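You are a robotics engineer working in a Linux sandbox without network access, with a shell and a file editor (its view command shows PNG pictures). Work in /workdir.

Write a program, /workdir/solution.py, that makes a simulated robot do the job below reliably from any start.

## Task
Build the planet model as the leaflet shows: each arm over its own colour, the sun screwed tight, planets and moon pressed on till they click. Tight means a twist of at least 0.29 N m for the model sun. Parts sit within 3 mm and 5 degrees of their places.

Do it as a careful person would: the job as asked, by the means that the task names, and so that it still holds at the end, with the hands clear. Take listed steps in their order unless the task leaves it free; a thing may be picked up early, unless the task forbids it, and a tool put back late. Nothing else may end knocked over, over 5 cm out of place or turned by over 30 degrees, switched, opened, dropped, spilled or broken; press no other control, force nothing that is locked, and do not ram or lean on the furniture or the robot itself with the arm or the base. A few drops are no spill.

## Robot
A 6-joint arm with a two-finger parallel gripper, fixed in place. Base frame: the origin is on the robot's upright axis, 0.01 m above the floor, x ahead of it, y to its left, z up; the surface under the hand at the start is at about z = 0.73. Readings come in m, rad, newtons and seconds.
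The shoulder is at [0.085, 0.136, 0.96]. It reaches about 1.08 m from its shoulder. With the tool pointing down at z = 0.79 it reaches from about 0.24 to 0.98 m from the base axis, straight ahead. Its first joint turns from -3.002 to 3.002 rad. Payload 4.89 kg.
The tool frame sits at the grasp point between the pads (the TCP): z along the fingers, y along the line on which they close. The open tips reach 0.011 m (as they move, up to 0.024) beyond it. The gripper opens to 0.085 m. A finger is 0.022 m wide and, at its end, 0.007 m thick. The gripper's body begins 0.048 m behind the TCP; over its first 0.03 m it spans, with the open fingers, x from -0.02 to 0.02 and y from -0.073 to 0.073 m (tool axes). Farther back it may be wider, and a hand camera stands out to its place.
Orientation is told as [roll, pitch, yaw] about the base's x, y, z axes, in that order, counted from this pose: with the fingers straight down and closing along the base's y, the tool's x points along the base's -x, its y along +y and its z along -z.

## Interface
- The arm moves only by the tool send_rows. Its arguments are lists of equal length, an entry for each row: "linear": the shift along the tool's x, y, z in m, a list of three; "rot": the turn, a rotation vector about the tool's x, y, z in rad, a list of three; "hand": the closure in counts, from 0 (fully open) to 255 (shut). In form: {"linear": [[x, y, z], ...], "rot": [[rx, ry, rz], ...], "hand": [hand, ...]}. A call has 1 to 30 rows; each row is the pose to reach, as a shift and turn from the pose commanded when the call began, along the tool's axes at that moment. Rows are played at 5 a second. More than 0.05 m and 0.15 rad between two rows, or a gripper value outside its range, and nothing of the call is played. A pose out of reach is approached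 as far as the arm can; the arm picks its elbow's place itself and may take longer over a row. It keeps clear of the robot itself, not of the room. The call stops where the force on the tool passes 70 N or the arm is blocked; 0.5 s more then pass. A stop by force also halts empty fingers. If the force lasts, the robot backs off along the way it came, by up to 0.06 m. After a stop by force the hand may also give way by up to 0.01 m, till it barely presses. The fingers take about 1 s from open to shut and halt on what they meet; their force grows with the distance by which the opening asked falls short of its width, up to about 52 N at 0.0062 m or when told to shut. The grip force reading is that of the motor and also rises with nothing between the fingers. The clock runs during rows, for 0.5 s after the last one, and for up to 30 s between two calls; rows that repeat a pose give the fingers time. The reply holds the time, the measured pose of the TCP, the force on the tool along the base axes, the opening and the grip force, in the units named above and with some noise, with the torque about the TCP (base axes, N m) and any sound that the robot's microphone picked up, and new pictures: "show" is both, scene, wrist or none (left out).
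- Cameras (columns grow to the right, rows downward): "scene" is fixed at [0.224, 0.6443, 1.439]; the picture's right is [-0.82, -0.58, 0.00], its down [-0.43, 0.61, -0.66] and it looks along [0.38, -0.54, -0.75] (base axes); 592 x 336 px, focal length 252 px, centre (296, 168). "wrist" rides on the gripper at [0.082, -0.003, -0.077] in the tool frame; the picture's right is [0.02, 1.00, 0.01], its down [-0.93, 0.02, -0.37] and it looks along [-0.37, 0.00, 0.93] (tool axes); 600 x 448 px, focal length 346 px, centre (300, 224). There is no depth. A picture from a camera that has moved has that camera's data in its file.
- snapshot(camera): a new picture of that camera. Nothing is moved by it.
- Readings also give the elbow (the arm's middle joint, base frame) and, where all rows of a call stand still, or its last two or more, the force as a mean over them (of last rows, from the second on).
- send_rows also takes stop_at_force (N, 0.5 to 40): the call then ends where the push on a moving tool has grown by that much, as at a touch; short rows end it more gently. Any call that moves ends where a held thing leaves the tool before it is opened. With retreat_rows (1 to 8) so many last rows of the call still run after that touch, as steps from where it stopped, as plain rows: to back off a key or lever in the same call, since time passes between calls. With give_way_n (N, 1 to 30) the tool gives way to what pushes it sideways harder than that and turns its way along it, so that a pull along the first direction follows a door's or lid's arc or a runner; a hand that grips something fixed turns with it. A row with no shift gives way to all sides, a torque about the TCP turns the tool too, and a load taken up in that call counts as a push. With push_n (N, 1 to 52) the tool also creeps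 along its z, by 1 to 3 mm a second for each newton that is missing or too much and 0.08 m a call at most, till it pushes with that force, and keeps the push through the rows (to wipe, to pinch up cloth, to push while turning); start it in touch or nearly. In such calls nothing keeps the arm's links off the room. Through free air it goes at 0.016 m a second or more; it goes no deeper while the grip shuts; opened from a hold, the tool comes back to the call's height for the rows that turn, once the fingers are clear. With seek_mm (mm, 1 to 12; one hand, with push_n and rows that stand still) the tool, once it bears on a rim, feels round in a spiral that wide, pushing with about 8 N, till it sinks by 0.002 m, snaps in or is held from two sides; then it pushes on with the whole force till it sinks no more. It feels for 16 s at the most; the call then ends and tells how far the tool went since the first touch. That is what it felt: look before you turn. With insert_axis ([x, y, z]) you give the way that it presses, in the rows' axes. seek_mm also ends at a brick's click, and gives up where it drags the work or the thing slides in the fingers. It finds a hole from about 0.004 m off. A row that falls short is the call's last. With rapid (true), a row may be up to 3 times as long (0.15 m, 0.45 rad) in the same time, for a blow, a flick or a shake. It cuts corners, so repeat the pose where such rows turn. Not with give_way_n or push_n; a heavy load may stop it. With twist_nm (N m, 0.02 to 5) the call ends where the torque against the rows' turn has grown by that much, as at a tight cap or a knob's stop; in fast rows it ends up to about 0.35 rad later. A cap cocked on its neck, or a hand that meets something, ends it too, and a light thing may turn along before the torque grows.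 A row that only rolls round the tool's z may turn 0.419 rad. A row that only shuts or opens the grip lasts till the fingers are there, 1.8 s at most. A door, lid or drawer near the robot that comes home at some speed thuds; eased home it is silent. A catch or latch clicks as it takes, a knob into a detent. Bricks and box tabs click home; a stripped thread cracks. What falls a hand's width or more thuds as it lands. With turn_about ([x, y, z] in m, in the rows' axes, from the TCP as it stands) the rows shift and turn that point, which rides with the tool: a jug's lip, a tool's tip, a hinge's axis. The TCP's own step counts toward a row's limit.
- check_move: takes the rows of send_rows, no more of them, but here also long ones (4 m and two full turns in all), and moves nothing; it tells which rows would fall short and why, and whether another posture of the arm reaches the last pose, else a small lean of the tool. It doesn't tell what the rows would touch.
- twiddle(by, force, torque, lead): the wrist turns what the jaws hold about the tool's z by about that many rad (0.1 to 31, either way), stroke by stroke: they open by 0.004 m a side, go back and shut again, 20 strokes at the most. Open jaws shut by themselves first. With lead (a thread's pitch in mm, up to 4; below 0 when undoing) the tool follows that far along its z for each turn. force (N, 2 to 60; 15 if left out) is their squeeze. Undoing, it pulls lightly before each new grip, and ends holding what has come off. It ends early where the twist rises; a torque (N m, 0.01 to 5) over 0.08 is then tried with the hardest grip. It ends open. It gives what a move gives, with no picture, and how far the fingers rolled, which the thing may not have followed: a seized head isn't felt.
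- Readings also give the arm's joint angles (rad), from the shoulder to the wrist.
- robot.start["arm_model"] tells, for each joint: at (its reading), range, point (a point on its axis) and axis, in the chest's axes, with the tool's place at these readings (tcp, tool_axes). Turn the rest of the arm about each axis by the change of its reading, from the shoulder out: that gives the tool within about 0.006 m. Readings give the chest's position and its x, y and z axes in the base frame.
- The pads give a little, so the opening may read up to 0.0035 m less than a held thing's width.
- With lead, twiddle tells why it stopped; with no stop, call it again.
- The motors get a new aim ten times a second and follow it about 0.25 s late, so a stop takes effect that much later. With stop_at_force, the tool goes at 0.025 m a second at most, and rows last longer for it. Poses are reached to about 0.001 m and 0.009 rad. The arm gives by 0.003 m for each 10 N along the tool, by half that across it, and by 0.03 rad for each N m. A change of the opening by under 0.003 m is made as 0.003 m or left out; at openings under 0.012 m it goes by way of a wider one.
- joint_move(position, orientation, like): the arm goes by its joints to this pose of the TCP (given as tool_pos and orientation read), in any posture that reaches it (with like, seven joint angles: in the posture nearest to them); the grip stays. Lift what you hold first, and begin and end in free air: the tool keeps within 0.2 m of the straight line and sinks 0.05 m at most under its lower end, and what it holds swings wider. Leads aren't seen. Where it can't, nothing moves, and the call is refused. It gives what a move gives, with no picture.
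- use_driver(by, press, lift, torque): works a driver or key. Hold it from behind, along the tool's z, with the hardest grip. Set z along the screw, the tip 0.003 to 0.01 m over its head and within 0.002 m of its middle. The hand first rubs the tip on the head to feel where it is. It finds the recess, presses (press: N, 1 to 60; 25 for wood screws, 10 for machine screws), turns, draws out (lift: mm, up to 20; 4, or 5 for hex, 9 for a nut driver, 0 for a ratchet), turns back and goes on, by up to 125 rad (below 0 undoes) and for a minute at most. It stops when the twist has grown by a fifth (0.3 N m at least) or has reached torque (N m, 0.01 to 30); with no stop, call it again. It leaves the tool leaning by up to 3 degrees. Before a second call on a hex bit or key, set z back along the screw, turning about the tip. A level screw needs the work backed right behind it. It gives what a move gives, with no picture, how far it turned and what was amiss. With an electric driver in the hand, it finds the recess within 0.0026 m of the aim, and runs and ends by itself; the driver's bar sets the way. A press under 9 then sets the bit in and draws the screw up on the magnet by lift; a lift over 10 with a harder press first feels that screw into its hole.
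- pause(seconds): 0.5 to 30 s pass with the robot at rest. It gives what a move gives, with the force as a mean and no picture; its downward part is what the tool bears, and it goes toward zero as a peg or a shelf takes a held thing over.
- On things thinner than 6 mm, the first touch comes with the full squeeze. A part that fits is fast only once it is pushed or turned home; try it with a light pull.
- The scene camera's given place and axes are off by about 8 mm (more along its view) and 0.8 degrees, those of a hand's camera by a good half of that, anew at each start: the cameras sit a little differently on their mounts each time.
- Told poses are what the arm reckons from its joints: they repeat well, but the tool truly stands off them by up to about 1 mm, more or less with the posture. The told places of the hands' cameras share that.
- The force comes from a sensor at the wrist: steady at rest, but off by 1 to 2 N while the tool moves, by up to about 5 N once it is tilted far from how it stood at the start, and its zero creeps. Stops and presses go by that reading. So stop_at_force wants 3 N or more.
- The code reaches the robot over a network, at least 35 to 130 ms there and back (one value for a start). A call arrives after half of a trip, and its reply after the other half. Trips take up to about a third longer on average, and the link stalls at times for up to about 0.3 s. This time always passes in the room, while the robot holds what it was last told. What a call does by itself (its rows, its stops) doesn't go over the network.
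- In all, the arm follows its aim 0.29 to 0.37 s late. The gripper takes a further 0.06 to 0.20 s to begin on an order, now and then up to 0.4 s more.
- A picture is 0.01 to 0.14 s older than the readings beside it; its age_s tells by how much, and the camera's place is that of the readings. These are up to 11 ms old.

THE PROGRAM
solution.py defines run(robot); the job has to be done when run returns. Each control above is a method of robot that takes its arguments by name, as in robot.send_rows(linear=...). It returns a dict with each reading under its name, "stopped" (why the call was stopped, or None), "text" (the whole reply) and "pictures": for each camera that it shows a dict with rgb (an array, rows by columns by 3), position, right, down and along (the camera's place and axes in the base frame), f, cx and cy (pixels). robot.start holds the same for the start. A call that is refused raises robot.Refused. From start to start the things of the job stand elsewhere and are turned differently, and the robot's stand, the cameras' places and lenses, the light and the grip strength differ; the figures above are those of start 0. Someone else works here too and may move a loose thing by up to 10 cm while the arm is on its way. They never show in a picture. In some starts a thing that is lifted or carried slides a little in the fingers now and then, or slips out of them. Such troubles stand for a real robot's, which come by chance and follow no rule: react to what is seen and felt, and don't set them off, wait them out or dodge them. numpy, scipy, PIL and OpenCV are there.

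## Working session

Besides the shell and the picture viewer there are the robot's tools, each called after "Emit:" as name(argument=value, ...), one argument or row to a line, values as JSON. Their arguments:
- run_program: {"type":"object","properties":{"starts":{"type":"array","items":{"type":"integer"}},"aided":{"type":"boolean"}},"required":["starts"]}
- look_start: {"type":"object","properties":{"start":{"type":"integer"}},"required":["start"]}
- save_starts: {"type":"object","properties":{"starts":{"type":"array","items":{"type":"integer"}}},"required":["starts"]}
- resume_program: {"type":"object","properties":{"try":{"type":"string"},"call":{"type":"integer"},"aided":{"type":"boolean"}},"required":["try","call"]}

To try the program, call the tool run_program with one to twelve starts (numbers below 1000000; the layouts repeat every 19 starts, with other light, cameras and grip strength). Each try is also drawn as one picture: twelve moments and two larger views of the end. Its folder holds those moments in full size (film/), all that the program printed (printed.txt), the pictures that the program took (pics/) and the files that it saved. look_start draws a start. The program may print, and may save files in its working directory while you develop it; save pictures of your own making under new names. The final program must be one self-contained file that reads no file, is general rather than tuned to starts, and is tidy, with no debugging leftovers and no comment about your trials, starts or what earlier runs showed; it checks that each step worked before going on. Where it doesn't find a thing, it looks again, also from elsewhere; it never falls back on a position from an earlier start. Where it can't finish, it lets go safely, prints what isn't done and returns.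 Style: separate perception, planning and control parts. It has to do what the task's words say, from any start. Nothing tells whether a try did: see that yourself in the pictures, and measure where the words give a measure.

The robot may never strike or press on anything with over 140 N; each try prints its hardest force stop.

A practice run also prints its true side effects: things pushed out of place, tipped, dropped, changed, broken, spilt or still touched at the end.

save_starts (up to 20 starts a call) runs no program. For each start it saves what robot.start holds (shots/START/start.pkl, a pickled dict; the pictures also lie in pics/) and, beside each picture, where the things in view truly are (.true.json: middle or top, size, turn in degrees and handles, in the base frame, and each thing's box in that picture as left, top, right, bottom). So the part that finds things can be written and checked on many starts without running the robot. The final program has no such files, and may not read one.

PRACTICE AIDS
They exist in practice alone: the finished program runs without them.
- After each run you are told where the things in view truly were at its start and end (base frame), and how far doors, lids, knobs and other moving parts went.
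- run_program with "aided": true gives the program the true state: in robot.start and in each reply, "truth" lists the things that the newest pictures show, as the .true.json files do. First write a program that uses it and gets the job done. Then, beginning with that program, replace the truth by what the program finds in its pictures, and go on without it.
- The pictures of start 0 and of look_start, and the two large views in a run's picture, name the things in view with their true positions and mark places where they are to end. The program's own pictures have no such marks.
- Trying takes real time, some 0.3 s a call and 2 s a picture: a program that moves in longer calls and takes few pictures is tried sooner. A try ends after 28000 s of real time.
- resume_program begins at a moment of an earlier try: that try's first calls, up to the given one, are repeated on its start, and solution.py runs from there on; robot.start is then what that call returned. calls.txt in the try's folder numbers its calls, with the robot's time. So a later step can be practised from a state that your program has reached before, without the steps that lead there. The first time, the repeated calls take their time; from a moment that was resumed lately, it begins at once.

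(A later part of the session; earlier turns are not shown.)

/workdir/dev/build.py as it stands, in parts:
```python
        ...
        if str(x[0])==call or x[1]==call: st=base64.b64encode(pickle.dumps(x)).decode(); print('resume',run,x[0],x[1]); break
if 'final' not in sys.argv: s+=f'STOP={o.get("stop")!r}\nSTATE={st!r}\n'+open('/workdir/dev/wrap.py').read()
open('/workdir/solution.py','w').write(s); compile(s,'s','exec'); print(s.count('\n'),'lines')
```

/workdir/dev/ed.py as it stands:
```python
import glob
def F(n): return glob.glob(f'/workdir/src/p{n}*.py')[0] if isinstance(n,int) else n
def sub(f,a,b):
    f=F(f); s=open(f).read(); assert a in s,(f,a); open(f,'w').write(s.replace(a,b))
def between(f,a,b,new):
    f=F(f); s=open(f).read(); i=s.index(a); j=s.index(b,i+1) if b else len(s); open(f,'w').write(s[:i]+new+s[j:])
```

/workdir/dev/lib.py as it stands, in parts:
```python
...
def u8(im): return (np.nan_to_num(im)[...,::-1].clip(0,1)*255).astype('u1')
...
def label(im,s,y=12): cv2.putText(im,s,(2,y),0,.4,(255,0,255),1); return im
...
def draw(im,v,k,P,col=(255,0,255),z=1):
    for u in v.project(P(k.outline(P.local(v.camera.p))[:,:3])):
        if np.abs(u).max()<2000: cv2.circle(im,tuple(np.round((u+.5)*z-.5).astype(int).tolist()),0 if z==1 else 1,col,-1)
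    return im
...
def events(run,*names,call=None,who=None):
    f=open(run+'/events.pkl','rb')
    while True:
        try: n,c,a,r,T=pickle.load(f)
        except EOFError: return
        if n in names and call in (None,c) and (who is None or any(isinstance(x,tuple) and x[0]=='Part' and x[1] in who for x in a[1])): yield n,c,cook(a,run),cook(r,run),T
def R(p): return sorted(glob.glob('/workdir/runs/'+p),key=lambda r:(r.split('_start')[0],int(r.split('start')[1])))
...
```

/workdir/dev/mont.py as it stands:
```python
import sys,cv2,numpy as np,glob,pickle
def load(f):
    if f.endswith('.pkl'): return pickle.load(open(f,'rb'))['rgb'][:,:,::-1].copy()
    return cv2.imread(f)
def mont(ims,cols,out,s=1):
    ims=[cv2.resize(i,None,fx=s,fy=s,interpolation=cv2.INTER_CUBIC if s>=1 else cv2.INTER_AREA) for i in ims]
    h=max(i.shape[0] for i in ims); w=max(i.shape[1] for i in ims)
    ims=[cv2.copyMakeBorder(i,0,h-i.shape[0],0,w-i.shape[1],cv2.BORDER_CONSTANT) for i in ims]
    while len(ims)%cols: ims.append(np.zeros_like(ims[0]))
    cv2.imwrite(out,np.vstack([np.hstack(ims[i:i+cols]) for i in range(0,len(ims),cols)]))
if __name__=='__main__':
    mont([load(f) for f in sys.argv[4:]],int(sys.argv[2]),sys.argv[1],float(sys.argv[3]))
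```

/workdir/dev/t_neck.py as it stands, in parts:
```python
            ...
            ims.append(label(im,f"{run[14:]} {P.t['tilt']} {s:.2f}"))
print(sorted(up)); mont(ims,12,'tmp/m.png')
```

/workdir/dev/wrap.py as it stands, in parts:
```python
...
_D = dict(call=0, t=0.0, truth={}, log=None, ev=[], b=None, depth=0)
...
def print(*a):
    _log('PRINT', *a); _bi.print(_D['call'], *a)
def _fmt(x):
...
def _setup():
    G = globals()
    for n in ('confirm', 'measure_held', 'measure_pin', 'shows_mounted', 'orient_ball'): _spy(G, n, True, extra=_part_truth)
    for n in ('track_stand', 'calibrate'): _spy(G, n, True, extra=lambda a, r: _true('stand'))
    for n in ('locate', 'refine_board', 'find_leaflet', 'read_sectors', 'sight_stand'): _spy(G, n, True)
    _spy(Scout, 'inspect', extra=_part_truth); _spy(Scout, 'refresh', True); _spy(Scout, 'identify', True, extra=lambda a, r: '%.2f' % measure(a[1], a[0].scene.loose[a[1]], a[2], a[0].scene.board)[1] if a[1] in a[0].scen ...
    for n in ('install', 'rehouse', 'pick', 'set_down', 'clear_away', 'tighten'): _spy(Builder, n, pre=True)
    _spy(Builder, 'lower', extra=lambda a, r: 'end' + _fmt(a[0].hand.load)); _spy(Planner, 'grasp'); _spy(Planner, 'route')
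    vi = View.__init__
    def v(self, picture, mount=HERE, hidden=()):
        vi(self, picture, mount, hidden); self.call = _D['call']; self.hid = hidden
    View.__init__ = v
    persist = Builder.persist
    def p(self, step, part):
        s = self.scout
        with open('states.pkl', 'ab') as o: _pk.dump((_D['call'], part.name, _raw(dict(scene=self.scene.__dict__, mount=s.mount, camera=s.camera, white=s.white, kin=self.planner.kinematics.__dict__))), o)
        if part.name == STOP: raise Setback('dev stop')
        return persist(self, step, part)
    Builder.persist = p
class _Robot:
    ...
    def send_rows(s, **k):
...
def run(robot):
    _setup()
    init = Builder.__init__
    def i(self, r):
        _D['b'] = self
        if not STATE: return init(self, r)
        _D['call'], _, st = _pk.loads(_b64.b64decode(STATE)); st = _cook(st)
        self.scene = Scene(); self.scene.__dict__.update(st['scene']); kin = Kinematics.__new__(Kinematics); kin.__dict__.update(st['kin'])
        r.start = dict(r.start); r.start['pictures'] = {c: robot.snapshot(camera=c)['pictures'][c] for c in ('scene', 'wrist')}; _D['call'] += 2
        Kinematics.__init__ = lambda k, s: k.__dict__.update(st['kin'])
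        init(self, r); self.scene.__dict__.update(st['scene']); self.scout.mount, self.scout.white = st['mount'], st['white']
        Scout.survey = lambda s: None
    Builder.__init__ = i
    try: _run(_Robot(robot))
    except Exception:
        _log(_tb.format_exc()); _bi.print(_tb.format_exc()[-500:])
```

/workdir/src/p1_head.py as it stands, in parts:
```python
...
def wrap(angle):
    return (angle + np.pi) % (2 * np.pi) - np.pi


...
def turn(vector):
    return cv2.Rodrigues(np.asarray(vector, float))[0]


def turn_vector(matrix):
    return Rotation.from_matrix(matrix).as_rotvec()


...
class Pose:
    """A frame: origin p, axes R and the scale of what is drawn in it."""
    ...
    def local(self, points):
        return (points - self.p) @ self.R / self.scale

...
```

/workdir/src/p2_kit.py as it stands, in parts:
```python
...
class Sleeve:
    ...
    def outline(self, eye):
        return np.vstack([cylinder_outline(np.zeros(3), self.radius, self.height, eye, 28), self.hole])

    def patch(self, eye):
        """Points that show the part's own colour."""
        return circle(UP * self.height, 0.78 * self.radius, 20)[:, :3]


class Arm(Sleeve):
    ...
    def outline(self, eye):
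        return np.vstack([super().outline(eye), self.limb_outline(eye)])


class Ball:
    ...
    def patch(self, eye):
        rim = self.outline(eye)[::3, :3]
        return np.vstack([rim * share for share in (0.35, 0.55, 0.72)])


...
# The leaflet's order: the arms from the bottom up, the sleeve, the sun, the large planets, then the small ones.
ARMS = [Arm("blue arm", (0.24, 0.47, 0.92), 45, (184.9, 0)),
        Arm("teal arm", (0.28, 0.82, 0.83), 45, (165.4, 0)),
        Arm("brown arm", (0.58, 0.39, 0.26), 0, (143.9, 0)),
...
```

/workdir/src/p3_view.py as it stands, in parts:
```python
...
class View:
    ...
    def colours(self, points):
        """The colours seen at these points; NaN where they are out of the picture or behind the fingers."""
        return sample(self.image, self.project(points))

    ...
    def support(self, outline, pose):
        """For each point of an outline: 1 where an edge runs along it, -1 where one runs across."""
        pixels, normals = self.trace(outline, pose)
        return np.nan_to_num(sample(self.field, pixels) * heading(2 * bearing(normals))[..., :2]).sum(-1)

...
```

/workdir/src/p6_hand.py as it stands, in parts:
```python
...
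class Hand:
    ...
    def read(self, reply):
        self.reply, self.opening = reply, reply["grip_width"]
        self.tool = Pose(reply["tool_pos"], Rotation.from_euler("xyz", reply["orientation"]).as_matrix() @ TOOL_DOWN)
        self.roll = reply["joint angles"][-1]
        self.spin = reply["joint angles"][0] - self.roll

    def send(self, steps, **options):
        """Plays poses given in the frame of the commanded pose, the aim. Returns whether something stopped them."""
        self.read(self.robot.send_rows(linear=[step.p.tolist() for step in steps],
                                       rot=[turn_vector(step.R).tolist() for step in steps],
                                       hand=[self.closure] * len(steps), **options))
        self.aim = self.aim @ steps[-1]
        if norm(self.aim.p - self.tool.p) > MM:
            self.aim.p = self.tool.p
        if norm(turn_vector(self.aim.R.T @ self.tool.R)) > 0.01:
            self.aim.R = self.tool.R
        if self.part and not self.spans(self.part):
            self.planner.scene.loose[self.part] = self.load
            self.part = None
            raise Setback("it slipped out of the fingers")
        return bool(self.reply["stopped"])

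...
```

```bash
cd /workdir; python - <<'E'
import sys; sys.path.insert(0,'dev')
from ed import *
sub(6,'''        self.read(self.robot.send_rows(linear=[step.p.tolist() for step in steps],
                                       rot=[turn_vector(step.R).tolist() for step in steps],
                                       hand=[self.closure] * len(steps), **options))
        self.aim = self.aim @ steps[-1]
''','''        shifts, turns = [step.p.tolist() for step in steps], [turn_vector(step.R).tolist() for step in steps]
        self.read(self.robot.send_rows(linear=shifts, rot=turns, hand=[self.closure] * len(steps), **options))
        self.aim = self.aim @ Pose(shifts[-1], turn(turns[-1]))
''')
sub('dev/wrap.py',"_bi.print(_tb.format_exc()[-500:])","_bi.print(_tb.format_exc()[-120:])")
sub('dev/wrap.py',"_bi.print(_D['call'], *a)","_bi.print(_D['call'], str(a[0])[:60])")
E
awk '$1>=55 && $1<=112' runs/020_start15/log.txt | grep -v "route\|grasp\|locate\|refresh" | awk '$3!="." || ($1>=62 && $1<=72)' | cut -c1-230
cat > /tmp/a.py <<'E'
import sys; sys.path.insert(0,'dev')
from lib import *
ims=[]
for run in R('020*'):
    for n,c,a,r,T in events(run,'identify'):
        k=a[1]; V=a[2]
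        e=[x for x in events(run,'confirm',who=[k.name]) if x[1]>c][:1]
        if not e: continue
        P=e[0][2][1]; V=V+[e[0][2][2]]
        if k.name in('teal arm','blue arm'): print(run[-7:],k.name,*['%.2f %s'%(v.support(k.outline(P.local(v.camera.p)),P).mean(),(np.nanmean(v.colours(P(k.patch(P.local(v.camera.p)))),0)/v.white).round(2)) for v in V],V[0].white.round(2))
run=R('020_start15')[0]
for n,c,a,r,T in events(run,'shows_mounted'): ims.append(label(draw(u8(a[3].image).copy(),a[3],a[0],a[1]),str((c,r))))
for n,c,a,r,T in events(run,'measure_held'):
    if c<75: ims.append(label(draw(u8(a[3].image).copy(),a[3],a[0],a[2]@r),str(c)))
mont(ims,3,'tmp/m.png')
E
python /tmp/a.py
```

```text
  55  147.0 track_stand (<613.9 224.6 743.8 y0.2 t0.0> v55) -> <614.1 224.4 743.8 y0.3 t0.0>  TRUE@55 [0.614, 0.224, 0.817] y45.0 t0 z[0.743, 0.89]
  55  147.0 shows_mounted (blue arm <614.1 224.4 768.8 y-179.7 t0.0> 0.05803 v55) -> True  TRUE@55 [0.527, 0.224, 0.835] y-180.0 t3 z[0.815, 0.854]
  55  147.0 > install ( teal arm)
  61  161.0 identify ( teal arm (v59 v61)) -> None  0.23
  61  161.0 inspect ( teal arm) -> <727.3 450.1 744.0 y174.5 t1.7>  TRUE@61 [0.728, 0.526, 0.757] y89.0 t0 z[0.743, 0.771]
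  61  161.0 > pick ( teal arm (<-0.0 0.0 24.1 y-10.0 t180.0> 0.04025))
  62  162.6     . 2 135  [0.7729, 0.3956, 0.8396] [0.64, 0.056, 0.855] F [-1.0, -0.7, -0.6] T -0.15 w 0.0396  
  63  166.0     . 13 135  [0.7283, 0.4495, 0.8094] [0.001, 0.026, -0.265] F [-0.1, -0.1, 0.2] T 0.0 w 0.0396  
  64  167.2     . 2 135 {'show': 'wrist'} [0.7284, 0.4495, 0.8097] [0.001, 0.026, -0.265] F [0.3, -0.6, 0.4] T 0.0 w 0.0396  
  64  167.2 confirm (teal arm <727.3 450.1 744.0 y174.5 t1.7> v64) -> <727.2 449.7 744.0 y174.6 t1.7>  TRUE@64 [0.728, 0.526, 0.757] y89.0 t0 z[0.743, 0.771]
  65  170.0     . 9 135 {'stop_at_force': 5} [0.7282, 0.4498, 0.7703] [0.014, 0.026, -0.274] F [0.1, -0.3, 0.8] T 0.01 w 0.0396 stopped in row 9: the force on the tool changed by as much as was aske ["stopped in row 9: the force o
  66  171.7     . 2 255  [0.7285, 0.4499, 0.7716] [0.015, 0.024, -0.274] F [-0.2, -0.3, 3.1] T 0.03 w 0.0284  
  67  173.2     . 4 255  [0.7287, 0.4486, 0.8125] [0.014, 0.026, -0.274] F [0.1, 0.0, -0.5] T 0.0 w 0.0279  
  68  176.2     . 11 255  [0.6127, 0.2243, 0.9394] [0.007, 0.003, -1.749] F [0.4, 0.5, -0.4] T -0.01 w 0.0279  
  69  177.4     . 2 255 {'show': 'wrist'} [0.6128, 0.2246, 0.9393] [0.007, 0.002, -1.749] F [0.0, 0.6, 0.2] T -0.01 w 0.0279  
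  69  177.4 measure_held (teal arm <0.5 -0.1 27.7 y-10.3 t179.6> <612.8 224.6 939.3 y79.8 t179.6> v69) -> <-0.1 -0.1 28.7 y-9.7 t176.2>  TRUE@69 [0.689, 0.23, 0.923] y3.0 t4 z[0.907, 0.939]
  69  177.4 track_stand (<614.1 224.4 743.8 y0.3 t0.0> v69) -> <613.9 224.6 743.8 y0.2 t0.0>  TRUE@69 [0.614, 0.224, 0.817] y45.0 t0 z[0.743, 0.89]
  70  178.6     . 2 255  [0.6132, 0.2227, 0.9238] [0.019, 0.065, -1.738] F [-0.1, -0.1, 0.1] T 0.0 w 0.0279  
  71  181.0     . 15 255 {'stop_at_force': 20, 'give_way_n': 2} [0.613, 0.2224, 0.8936] [0.019, 0.066, -1.746] F [1.2, 0.0, -4.5] T -0.21 w 0.0284 stopped in row 10: the force on the tool changed by as much as was ask ["stopped in
  71  181.0 lower ( <613.9 224.6 826.8 y90.2 t0.0> 0.068 20 0.005) -> 0.03814  end<613.7 224.1 864.9 y89.6 t0.2>
  72  182.6     . 4 255  [0.6126, 0.2226, 0.9449] [0.019, 0.064, -1.738] F [-0.2, 0.0, -1.0] T -0.01 w 0.0284  
  72  182.6 PRINT teal arm: it doesn't go down the post
  72  182.6 > set_down ( T25)
  75  186.9 measure_held (teal arm <-0.1 -0.1 28.7 y-9.7 t176.2> <742.0 190.8 814.4 y80.9 t176.2> v75) -> <-0.7 -0.2 28.1 y-8.8 t172.2>  TRUE@75 [0.819, 0.197, 0.797] y3.0 t4 z[0.779, 0.816]
  77  190.5 lower ( <742.4 192.4 743.8 y90.0 t0.0> 0.006 3 0.0015) -> -0.0009249  end<742.7 192.6 742.9 y90.4 t0.1>
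  81  196.5 track_stand (<613.9 224.6 743.8 y0.2 t0.0> v81) -> <613.9 224.7 743.8 y0.3 t0.0>  TRUE@81 [0.613, 0.224, 0.817] y45.0 t0 z[0.743, 0.89]
  81  196.5 > install ( teal arm)
  87  206.5 identify ( teal arm (v83 v87)) -> None  0.22
  87  206.5 inspect ( teal arm) -> <742.7 192.6 742.9 y90.4 t0.1>  TRUE@87 [0.819, 0.198, 0.757] y4.0 t0 z[0.743, 0.771]
  87  206.5 > pick ( teal arm (<-0.0 -0.0 26.1 y10.0 t180.0> 0.04025))
  92  214.3 confirm (teal arm <742.7 192.6 742.9 y90.4 t0.1> v92) -> <742.5 192.5 742.9 y90.9 t0.1>  TRUE@92 [0.819, 0.198, 0.757] y4.0 t0 z[0.743, 0.771]
  98  224.2 measure_held (teal arm <-0.2 -0.1 28.5 y10.4 t179.4> <614.8 225.0 942.0 y100.8 t179.8> v98) -> <0.7 0.1 28.5 y10.8 t179.4>  TRUE@98 [0.691, 0.23, 0.926] y3.0 t1 z[0.911, 0.942]
  98  224.2 track_stand (<613.9 224.7 743.8 y0.3 t0.0> v98) -> <613.8 224.9 743.8 y0.3 t0.0>  TRUE@98 [0.613, 0.224, 0.817] y45.0 t0 z[0.743, 0.89]
 100  229.2 lower ( <613.8 224.9 826.8 y90.3 t0.0> 0.068 20 0.005) -> -0.002662  end<613.8 224.8 824.1 y90.0 t0.2>
 105  237.9 track_stand (<613.8 224.9 743.8 y0.3 t0.0> v105) -> <613.8 224.2 743.8 y0.3 t0.0>  TRUE@105 [0.614, 0.224, 0.817] y45.0 t0 z[0.743, 0.89]
 105  237.9 shows_mounted (teal arm <613.8 224.2 780.2 y90.3 t0.0> 0.0466 v105) -> False  TRUE@105 [0.69, 0.225, 0.831] y0.0 t3 z[0.811, 0.85]
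 109  245.7 track_stand (<613.8 224.2 743.8 y0.3 t0.0> v109) -> <613.9 224.2 743.8 y0.3 t0.0>  TRUE@109 [0.614, 0.224, 0.817] y45.0 t0 z[0.743, 0.89]
 109  245.7 shows_mounted (teal arm <613.9 224.2 780.2 y90.3 t0.0> 0.0466 v109) -> False  TRUE@109 [0.69, 0.225, 0.831] y0.0 t3 z[0.811, 0.85]
 111  250.8 track_stand (<613.9 224.2 743.8 y0.3 t0.0> v111) -> <613.7 224.8 743.8 y0.3 t0.0>  TRUE@111 [0.614, 0.224, 0.817] y45.0 t0 z[0.743, 0.89]
 111  250.8 shows_mounted (teal arm <613.7 224.8 780.2 y90.3 t0.0> 0.0466 v111) -> False  TRUE@111 [0.69, 0.225, 0.831] y0.0 t3 z[0.811, 0.85]
 111  250.8 PRINT teal arm: it doesn't show in its place
 111  250.8 > install ( teal arm)Traceback (most recent call last):
  File "/tmp/a.py", line 5, in <module>
    for n,c,a,r,T in events(run,'identify'):
                     ~~~~~~^^^^^^^^^^^^^^^^
  File "/workdir/dev/lib.py", line 83, in events
    if n in names and call in (None,c) and (who is None or any(isinstance(x,tuple) and x[0]=='Part' and x[1] in who for x in a[1])): yield n,c,cook(a,run),cook(r,run),T
                                                                                                                                               ~~~~^^^^^^^
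  File "/workdir/dev/lib.py", line 77, in cook
    return [cook(v,run) for v in x[1]]
            ~~~~^^^^^^^
  File "/workdir/dev/lib.py", line 77, in cook
    return [cook(v,run) for v in x[1]]
            ~~~~^^^^^^^
  File "/workdir/dev/lib.py", line 75, in cook
    if x[0]=='View': return pic(run,*x[1:])
                            ~~~^^^^^^^^^^^^
  File "/workdir/dev/lib.py", line 66, in pic
    rgb=cv2.imread(glob.glob(f'{run}/pics/{call:03d}_wrist.*g')[0])[:,:,::-1].copy(); T=Pose(*told[1:])
                   ~~~~~~~~~~~~~~~~~~~~~~~~~~~~~~~~~~~~~~~~~~~~^^^
IndexError: list index out of range
```

View /workdir/tmp/m.png

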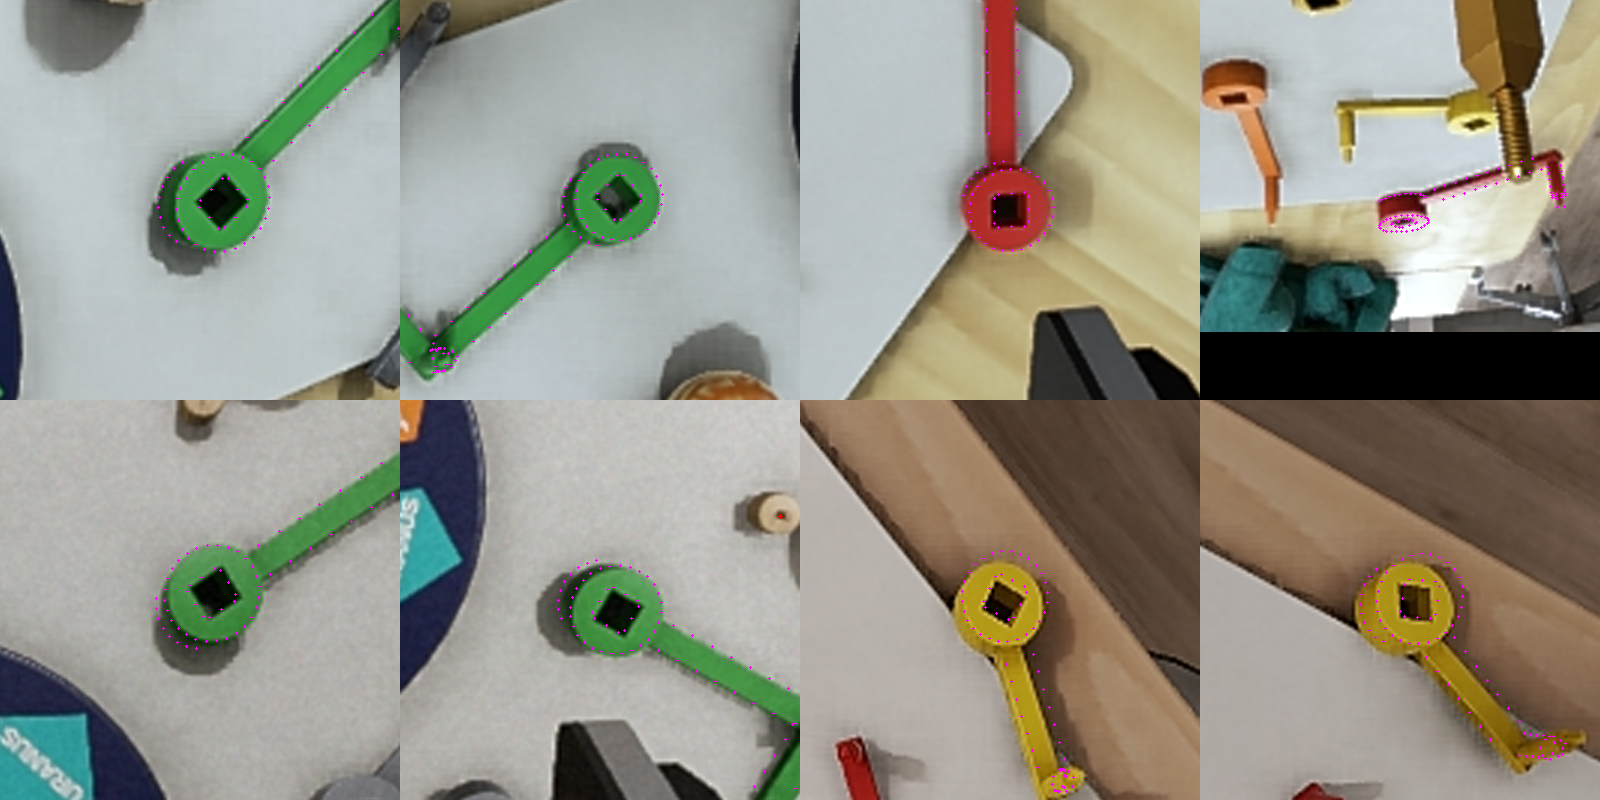

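```bash
cd /workdir && ls && wc -l src/* && cat src/p1_head.py src/p2_kit.py
```

```text
dev
pics
runs
shots
solution.py
src
start0
tmp
  117 src/p1_head.py
  153 src/p2_kit.py
  178 src/p3_view.py
  307 src/p4_find.py
  336 src/p5_plan.py
  268 src/p6_hand.py
  246 src/p7_job.py
 1605 total
"""Builds the planet model: arms and sleeve on the post, sun screwed tight, planets and moon pressed on."""
from collections import namedtuple
from copy import copy
from heapq import heapify, heappop, heappush
from itertools import islice, product

import cv2
import numpy as np
from scipy.optimize import linear_sum_assignment
from scipy.spatial.transform import Rotation

# ======================================================================================================================
# Geometry helpers
# ======================================================================================================================

MM = 0.001
UP = np.array([0.0, 0.0, 1.0])


def norm(v):
    return np.linalg.norm(v, axis=-1)


def unit(v):
    v = np.asarray(v, float)
    return v / np.maximum(norm(v), 1e-12)[..., None]


def wrap(angle):
    return (angle + np.pi) % (2 * np.pi) - np.pi


def heading(angle):
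    return np.stack([np.cos(angle), np.sin(angle), np.zeros_like(angle, float)], -1)


def bearing(v):
    return np.arctan2(v[..., 1], v[..., 0])


def turn(vector):
    return cv2.Rodrigues(np.asarray(vector, float))[0]


def turn_vector(matrix):
    return Rotation.from_matrix(matrix).as_rotvec()


def swing(a, b):
    """The shortest turn vector that takes direction a to direction b."""
    axis = np.cross(a, b)
    return unit(axis) * np.arctan2(norm(axis), a @ b)


class Pose:
    """A frame: origin p, axes R and the scale of what is drawn in it."""

    def __init__(self, p, R=np.eye(3), scale=1.0):
        self.p, self.R, self.scale = np.array(p, float), R, scale

    def __call__(self, points):
        return self.p + self.scale * np.asarray(points) @ self.R.T

    def __matmul__(self, other):
        return Pose(self(other.p), self.R @ other.R, self.scale * other.scale)

    def local(self, points):
        return (points - self.p) @ self.R / self.scale

    def inverse(self):
        return Pose(self.local(np.zeros(3)), self.R.T, 1 / self.scale)

    def shifted(self, by):
        return Pose(self.p + by, self.R, self.scale)

    def turned(self, by, about=None):
        about = self.p if about is None else about
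        return Pose(about + turn(by) @ (self.p - about), turn(by) @ self.R, self.scale)

    def nudged(self, x):
        """Changed by seven numbers: shift, turn and growth."""
        return Pose(self.p + x[:3], turn(x[3:6]) @ self.R, self.scale * (1 + x[6]))

    @property
    def yaw(self):
        return bearing(self.R[:, 0])

    @property
    def tilt(self):
        return np.arccos(np.clip(self.R[2, 2], -1, 1))


HERE = Pose([0, 0, 0])


def line(a, b, count):
    """Points and tangents along a straight edge, its ends left out."""
    a, b = np.array(a, float), np.array(b, float)
    return np.hstack([a + np.outer(np.linspace(0.12, 0.88, count), b - a), np.tile(unit(b - a), (count, 1))])


def circle(centre, radius, count):
    """Points and tangents round a level circle."""
    angles = np.arange(count) * 2 * np.pi / count
    return np.hstack([np.asarray(centre) + radius * heading(angles), heading(angles + np.pi / 2)])


def polygon(corners, count):
    return np.vstack([line(a, b, count) for a, b in zip(corners, np.roll(corners, -1, 0))])


def level_grid(centre, half, cell, yaw=0.0):
    """A level grid of points; its columns run along the heading yaw."""
    u, v = np.meshgrid(*[np.arange(-int(h / cell), int(h / cell) + 1) * cell for h in np.broadcast_to(half, 2)])
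    return centre + u[..., None] * heading(yaw) + v[..., None] * heading(yaw + np.pi / 2)


# ======================================================================================================================
# The kit: nominal shapes, scaled to what the camera measures, and colours as shares of the board's white
# ======================================================================================================================

BOARD_HALF, BOARD_THICKNESS = np.array([427.8, 169.8]) * MM, 9.0 * MM
BOARD_CORNERS = np.array([[1, 1, 0], [-1, 1, 0], [-1, -1, 0], [1, -1, 0]]) * [*BOARD_HALF, 0]
PEGS, PEG_RADIUS = np.array(list(product((219, 292, 365), (-10, 58, 126), [7.4]))) * MM, 6.7 * MM
LEAFLET_CORNERS = np.array([[-210, 0, 0], [210, 0, 0], [210, 187, 263], [-210, 187, 263]]) * MM
STAND_RADIUS, STAND_TOP = 89.5 * MM, 19.6 * MM
COLLAR_TOP, POST_TOP = 25.4 * MM, 149.8 * MM
KITE = np.array([[19.9, 0, 19.6], [66.6, -19.45, 19.6], [84.3, 0, 19.6], [66.6, 19.45, 19.6]]) * MM
SECTORS = [turn(UP * k * np.pi / 4) for k in range(8)]
KITE_EDGES = np.vstack([polygon(KITE @ sector.T, 6) for sector in SECTORS])
HUB_HEIGHT, HOLE_HALF = 11.65 * MM, 5.85 * MM
BAR_HALF, BAR_HEIGHT = 4.8 * MM, 3.8 * MM
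RISER_RADIUS, RISER_TOP, PIN_RADIUS, PIN_TOP = 3.7 * MM, 21.4 * MM, 1.8 * MM, 28.2 * MM


def cylinder_outline(foot, radius, height, eye, count):
    """The top rim and the near part of the bottom rim of an upright cylinder."""
    bottom = circle(foot, radius, count)
    near = (unit(bottom[:, :3] - foot) * unit(eye - bottom[:, :3])).sum(1) * height > 2 * MM
    return np.vstack([circle(foot + UP * height, radius, count), bottom[near]])


def flanks(foot, radius, height, eye, count):
    """The two sides of an upright cylinder."""
    side = unit(np.cross(UP, eye - foot)) * radius
    return np.vstack([line(foot + s, foot + s + UP * height, count) for s in (side, -side)])


def bar_outline(a, b, eye):
    """The two sides of a flat bar: the lower edge where that side is seen, else the upper one."""
    side = unit(np.cross(UP, b - a)) * BAR_HALF
    offsets = [s + UP * BAR_HEIGHT * (s @ (eye - a - s) < 0) for s in (side, -side)]
    return np.vstack([line(a + s, b + s, int(3 + norm(b - a) / 0.012)) for s in offsets])


def pin_outline(foot, eye):
    return np.vstack([flanks(foot + UP * BAR_HEIGHT, RISER_RADIUS, RISER_TOP - BAR_HEIGHT, eye, 5),
                      circle(foot + UP * RISER_TOP, RISER_RADIUS, 8),
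                      flanks(foot + UP * RISER_TOP, PIN_RADIUS, PIN_TOP - RISER_TOP, eye, 2)])


def beads(points, radius):
    """Spheres, as rows of x, y, z and radius: the form in which the planner sees things."""
    points = np.reshape(points, (-1, 3))
    return np.column_stack([points, np.full(len(points), radius)])


class Sleeve:
    """A hub with a square hole. Its frame lies in the middle of its underside."""

    def __init__(self, name, colour, radius, height, hole_turn=0.0):
        self.name, self.colour, self.radius, self.height = name, np.array(colour), radius, height
        self.hole = polygon(heading(hole_turn + np.pi / 4 * np.arange(1, 8, 2)) * HOLE_HALF * 2 ** 0.5 + UP * height, 3)
        self.foot, self.face = 0.0, height
        self.grip_depths = height - np.array([1.3, 3.3, 5.3, 7.0]) * MM
        self.limb = beads([], 0)
        self.body = np.vstack([beads(circle(UP * z, radius - 5 * MM, 10)[:, :3], 5 * MM)
                               for z in (5 * MM, height - 5 * MM)])

    def outline(self, eye):
        return np.vstack([cylinder_outline(np.zeros(3), self.radius, self.height, eye, 28), self.hole])

    def patch(self, eye):
        """Points that show the part's own colour."""
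        return circle(UP * self.height, 0.78 * self.radius, 20)[:, :3]


class Arm(Sleeve):
    """A hub with a bar along x that carries one or two pins."""

    def __init__(self, name, colour, hole_turn, *pins):
        super().__init__(name, colour, 14.4 * MM, HUB_HEIGHT, np.radians(hole_turn))
        self.pins = np.array([[x, y, 0] for x, y in pins]) * MM
        self.bars = list(zip([heading(0.0) * self.radius, *self.pins], self.pins))
        along = [np.linspace(a, b, int(norm(b - a) / 0.006)) + UP * BAR_HEIGHT / 2 for a, b in self.bars]
        upright = [np.linspace(pin + UP * 0.006, pin + UP * (PIN_TOP - RISER_RADIUS), 4) for pin in self.pins]
        sides = [bar + s * unit(np.cross(UP, bar[-1] - bar[0])) for bar in along for s in (-3 * MM, 3 * MM)]
        self.limb = np.vstack([beads(np.vstack(sides), BAR_HEIGHT / 2), beads(upright, RISER_RADIUS)])
        self.body = np.vstack([self.body, self.limb])

    def limb_outline(self, eye):
        return np.vstack([bar_outline(a, b, eye) for a, b in self.bars] + [pin_outline(pin, eye) for pin in self.pins])

    def outline(self, eye):
        return np.vstack([super().outline(eye), self.limb_outline(eye)])


class Ball:
    """A ball that stands on a neck round its hole. Its frame lies in its middle; the neck ends at z = -foot."""

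    def __init__(self, name, colour, radius, foot, neck_radius=4.2):
        self.name, self.colour, self.radius = name, np.array(colour), radius * MM
        self.foot, self.face, self.neck_radius = foot * MM, 0.0, neck_radius * MM
        self.grip_depths = np.array([8, 6, 4.5] if radius > 20 else [6, 4.5, 3]) * MM
        self.body, self.limb = beads(np.zeros(3), self.radius), beads([], 0)
        self.fallen_tilt = np.arctan2(neck_radius, foot) + np.arccos(min(radius / np.hypot(neck_radius, foot), 1))

    def outline(self, eye):
        rim = circle(np.zeros(3), self.radius / np.sqrt(1 - self.radius ** 2 / (eye @ eye)), 36)
        return (rim.reshape(-1, 3) @ turn(swing(UP, unit(eye))).T).reshape(-1, 6)

    def patch(self, eye):
        rim = self.outline(eye)[::3, :3]
        return np.vstack([rim * share for share in (0.35, 0.55, 0.72)])


class RingedBall(Ball):
    """Saturn, which is seen and held by its ring. Its frame lies in the middle of the ring."""

    def __init__(self, name, colour, radius, foot, ball_radius):
        super().__init__(name, colour, radius, foot)
        self.body = np.vstack([beads(UP * (ball_radius + 2 - foot) * MM, ball_radius * MM),
                               beads(circle(np.zeros(3), self.radius - 2 * MM, 24)[:, :3], 2 * MM)])

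    def outline(self, eye):
        rim = circle(np.zeros(3), self.radius, 48)
        rim[:, 2] = -1.3 * MM * np.sign(eye[2] * (rim[:, :2] @ eye[:2] - self.radius ** 2))
        return rim

    def patch(self, eye):
        return circle(np.zeros(3), 0.82 * self.radius, 24)[:, :3]


# The leaflet's order: the arms from the bottom up, the sleeve, the sun, the large planets, then the small ones.
ARMS = [Arm("blue arm", (0.24, 0.47, 0.92), 45, (184.9, 0)),
        Arm("teal arm", (0.28, 0.82, 0.83), 45, (165.4, 0)),
        Arm("brown arm", (0.58, 0.39, 0.26), 0, (143.9, 0)),
        Arm("orange arm", (1.00, 0.58, 0.23), 0, (120.6, 0)),
        Arm("red arm", (0.87, 0.23, 0.21), 0, (99.2, 0)),
        Arm("green arm", (0.31, 0.74, 0.33), 0, (81.7, 0), (81.7, -33.4)),
        Arm("yellow arm", (0.99, 0.89, 0.28), 45, (64.3, 0)),
        Arm("grey arm", (0.61, 0.61, 0.63), 45, (48.9, 0))]
SQUARE_ARM = ARMS[2]  # its hole lies square to its bar, so its field faces a side of the post
SLEEVE = Sleeve("sleeve", (0.59, 0.43, 0.12), 11.5 * MM, 17.5 * MM)
SUN = Ball("sun", (1.01, 0.85, 0.24), 23.2, 21.7, neck_radius=8.0)
# Each planet with the number of its arm and of its pin on that arm.
PLANETS = {Ball("Jupiter", (0.92, 0.64, 0.39), 18.1, 19.7): (3, 0),
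           RingedBall("Saturn", (1.04, 0.97, 0.78), 25.2, 21.0, 15.0): (2, 0),
           Ball("Uranus", (0.50, 0.84, 0.85), 12.95, 14.1): (1, 0),
           Ball("Neptune", (0.26, 0.41, 0.80), 12.2, 14.0): (0, 0),
           Ball("moon", (0.89, 0.89, 0.88), 7.8, 8.5): (5, 1),
           Ball("Mercury", (0.58, 0.57, 0.56), 8.6, 9.5): (7, 0),
           Ball("Venus", (0.95, 0.89, 0.50), 10.6, 11.5): (6, 0),
           Ball("Earth", (0.24, 0.49, 0.53), 10.7, 12.5): (5, 0),
           Ball("Mars", (0.80, 0.30, 0.22), 8.95, 10.1): (4, 0)}
PARTS = [*ARMS, SLEEVE, SUN, *PLANETS]
STAND_BODY = np.vstack([beads(circle(UP * STAND_TOP / 2, r * MM, r // 2)[:, :3], STAND_TOP / 2) for r in (20, 50, 80)]
                       + [beads(np.linspace(UP * COLLAR_TOP, UP * (POST_TOP - 6 * MM), 16), 6 * MM)])
```

```bash
cd /workdir && cat src/p3_view.py
```

```text
# ======================================================================================================================
# Perception
# ======================================================================================================================

def edge_field(image):
    """Per pixel, the direction of the colour edge as a doubled angle's cosine and sine; near zero where it is faint."""
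    dx, dy = (np.nan_to_num(cv2.Sobel(image, -1, *order, scale=1 / 8)) for order in ((1, 0), (0, 1)))
    xx, yy, xy = ((a * b) @ np.ones(3, "f4") for a, b in ((dx, dx), (dy, dy), (dx, dy)))
    return np.dstack([xx - yy, 2 * xy]) / (xx + yy + 0.013 ** 2)[..., None]


def sample(image, pixels):
    """The image's values at these pixels; NaN outside it."""
    rows = pixels.reshape(len(pixels), -1, 2).astype("f4")
    found = cv2.remap(image, rows, None, cv2.INTER_LINEAR, borderValue=(np.nan,) * 3)
    return found.reshape(pixels.shape[:-1] + image.shape[2:])


class View:
    """A picture and where it was taken from. The mount corrects the camera's told pose."""

    def __init__(self, picture, mount=HERE, hidden=()):
        self.image = cv2.GaussianBlur(picture["rgb"].astype("f4") / 255, (0, 0), 0.6)
        self.f, self.middle = picture["f"], np.array([picture["cx"], picture["cy"]]) - 0.5
        u, _, vt = np.linalg.svd(np.array([picture["right"], picture["down"], picture["along"]]).T)
        self.told = Pose(picture["position"], u @ vt)
        self.camera = self.told @ mount
        for corners in hidden:
            cv2.fillConvexPoly(self.image, cv2.convexHull(self.project(corners).round().astype("i4")), (np.nan,) * 3)
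        self.field = edge_field(self.image)
        self.white = np.ones(3, "f4")

    def project(self, points):
        d = self.camera.local(points)
        return self.middle + self.f * d[..., :2] / np.maximum(d[..., 2:], 0.01)

    def colours(self, points):
        """The colours seen at these points; NaN where they are out of the picture or behind the fingers."""
        return sample(self.image, self.project(points))

    def trace(self, outline, pose):
        """An outline's pixels and normals."""
        pixels = self.project(pose(outline[..., :3]))
        ahead = self.project(pose(outline[..., :3] + 1e-4 * outline[..., 3:]))
        return pixels, unit(ahead - pixels)[..., ::-1] * [1, -1]

    def support(self, outline, pose):
        """For each point of an outline: 1 where an edge runs along it, -1 where one runs across."""
        pixels, normals = self.trace(outline, pose)
        return np.nan_to_num(sample(self.field, pixels) * heading(2 * bearing(normals))[..., :2]).sum(-1)

    def edges(self, outline, pose, reach):
        """For each point of an outline, the strongest edge within reach pixels: its pixel, normal and strength."""
        pixels, normals = self.trace(outline, pose)
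        steps = np.arange(-reach - 1, reach + 1.01, 0.5)
        profile = sample(self.image, pixels[:, None] + steps[:, None] * normals[:, None])
        slope = norm(profile[:, 2:] - profile[:, :-2])
        peaks = np.where((slope[:, 1:-1] >= slope[:, 2:]) & (slope[:, 1:-1] > slope[:, :-2]), slope[:, 1:-1], 0)
        best = peaks.argmax(1)
        a, b, c = (np.nan_to_num(slope[np.arange(len(best)), best + k]) for k in range(3))
        offset = steps[best + 2] + 0.25 * np.clip((a - c) / np.minimum(a - 2 * b + c, -1e-6), -1, 1)
        return pixels + offset[:, None] * normals, normals, peaks.max(1)


def slack(xy=0.0, z=0.0, tilt=0.0, yaw=0.0, size=0.0):
    """How far a fit may be expected to change a pose, in the order of Pose.nudged."""
    return np.array([xy, xy, z, tilt, tilt, yaw, size])


def robust_step(misfit, x, spread, tolerance):
    """One Gauss-Newton step that ignores misfits well beyond the tolerance and keeps x within about its spread."""
    free = np.flatnonzero(spread)
    start = misfit(x)
    slopes = np.stack([(misfit(x + 1e-6 * e) - start) / 1e-6 for e in np.eye(len(x))[free]], 1)
    step = np.zeros(len(free))
    for width in tolerance * np.array([2, 1.5, 1, 1]):
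        weighted = slopes.T / (1 + ((start + slopes @ step) / width) ** 2) ** 2
        step = -np.linalg.solve(weighted @ slopes + np.diag(spread[free] ** -2.0),
                                weighted @ start + x[free] / spread[free] ** 2)
    return x + step @ np.eye(len(x))[free]


def match_edges(view, outline, pose, reach):
    """Pairs an outline with the picture's edges; returns a function that gives their distances for any pose."""
    pixels, normals, strength = view.edges(outline, pose, reach)
    clear = strength > 0.025
    points, pixels, normals = outline[clear, :3], pixels[clear], normals[clear]
    return lambda other: ((view.project(other(points)) - pixels) * normals).sum(1)


def fit(outline, pose, views, spread, reaches=(4, 2.5, 1.5)):
    """Moves the pose until outline(eye) lies on the pictures' edges. Returns it and the share of edges that agree."""
    x = np.zeros(7)
    for reach in reaches:
        now = pose.nudged(x)
        outlines = [outline(now.local(view.camera.p)) for view in views]
        matches = [match_edges(view, edges, now, reach) for view, edges in zip(views, outlines)]

        def misfit(y):
            trial = pose.nudged(y)
            return np.concatenate([match(trial) for match in matches])

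        x = robust_step(misfit, x, spread, reach / 2)
    return pose.nudged(x), np.exp(-(misfit(x) / 0.8) ** 2).sum() / sum(map(len, outlines))


def spot_stand(view, centre, half, cell):
    """Searches a level area for the dark disc with its eight fields. Returns a score and a rough pose."""
    grid = level_grid(centre + UP * STAND_TOP, half, cell)
    light = view.colours(grid).max(-1)
    n = int((STAND_RADIUS + 0.015) / cell)
    middle, best = 4 * n + 2, (0.0, None)
    for yaw in np.arange(9) * np.pi / 36:
        model = np.full((2 * middle, 2 * middle), 0.7, "f4")
        cv2.circle(model, (middle, middle), int(4 * STAND_RADIUS / cell), 0.15, -1)
        for sector in SECTORS:
            corners = (KITE @ (turn(UP * yaw) @ sector).T)[:, :2]
            cv2.fillConvexPoly(model, np.round(middle + 4 * corners / cell).astype("i4"), 0.6)
        model = cv2.resize(model, (2 * n + 1, 2 * n + 1), interpolation=cv2.INTER_AREA)
        match = cv2.matchTemplate(np.nan_to_num(light, nan=0.4), model, cv2.TM_CCOEFF_NORMED)
        _, score, _, (column, row) = cv2.minMaxLoc(match * np.isfinite(light[n:-n, n:-n]))
        if score > best[0]:
            best = score, Pose(grid[row + n, column + n] - UP * STAND_TOP, turn(UP * yaw))
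    return best


def sight_stand(view, guess):
    """The stand's pose as this one view shows it near the guess, or None."""
    score, rough = spot_stand(view, guess.p, 0.25, 0.002)
    if score < 0.3:
        return None
    rough = Pose(rough.p, guess.R @ turn(UP * wrap(8 * (rough.yaw - guess.yaw)) / 8), guess.scale)
    pose, agreement = fit(lambda eye: KITE_EDGES, rough, [view], slack(0.01, 0, 0.03, 0.1, 0.05), (5, 4, 2.5, 1.5))
    return pose if agreement > 0.55 else None


def calibrate(views, sightings):
    """Fits the stand's pose and the wrist camera's mount together, from several sightings of the coloured fields."""
    spread = np.concatenate([slack(0.05, 0.05, 0, 0.2, 0.1), slack(0.015, 0.02, 0.03, 0.03)])
    matches = [match_edges(view, KITE_EDGES, pose, 1.5) for view, pose in zip(views, sightings)]
    guess = Pose(sightings[0].p, turn(UP * sightings[0].yaw), sightings[0].scale)

    def misfit(y):
        for view in views:
            view.camera = view.told @ Pose(y[7:10], turn(y[10:13]))
        return np.concatenate([match(guess.nudged(y[:7])) for match in matches])

    x = np.zeros(14)
    for tolerance in (30, 10, 3, 1, 0.7):
        x = robust_step(misfit, x, spread, tolerance)
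    return guess.nudged(x[:7]), Pose(x[7:10], turn(x[10:13])), np.mean(abs(misfit(x)) < 0.8)


def find_board(views, stand):
    """The pose of the white board's top, from views that show the stand on it."""
    cell = 0.005
    grid = level_grid(stand.p, 0.7, cell)
    votes = np.zeros(grid.shape[:2], "f4")
    for view in views:
        around = view.colours(stand(circle([0, 0, 0], STAND_RADIUS + 0.035, 90)[:, :3]))
        if np.isfinite(around).mean() > 0.5:
            ratio = np.log((view.colours(grid) + 0.01) / (np.nanmedian(around, 0) + 0.01))
            tint = norm(ratio - ratio.mean(-1, keepdims=True))
            votes += np.nan_to_num(np.clip((0.11 - tint) / 0.05, -1, 1))
    votes, n, best = np.clip(votes, -1, 1), len(grid) // 2, (-np.inf, None)
    inner = tuple(int(2 * round(h * stand.scale / cell) + 1) for h in BOARD_HALF)
    for degrees in range(180):
        turned = cv2.warpAffine(votes, cv2.getRotationMatrix2D((n, n), degrees, 1), votes.shape)
        score = (2 * cv2.boxFilter(turned, -1, inner, normalize=False)
                 - cv2.boxFilter(turned, -1, (inner[0] + 12, inner[1] + 12), normalize=False))
        _, top, _, (column, row) = cv2.minMaxLoc(score[n - 30:n + 31, n - 60:n + 61])
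        if top > best[0]:
            axes = turn(UP * np.radians(degrees))
            best = top, Pose(stand.p + axes @ [column - 60, row - 30, 0] * cell, axes, stand.scale)
    return max((best[1], best[1].turned(UP * np.pi)), key=lambda board: board.R[:, 1] @ board.p)
```

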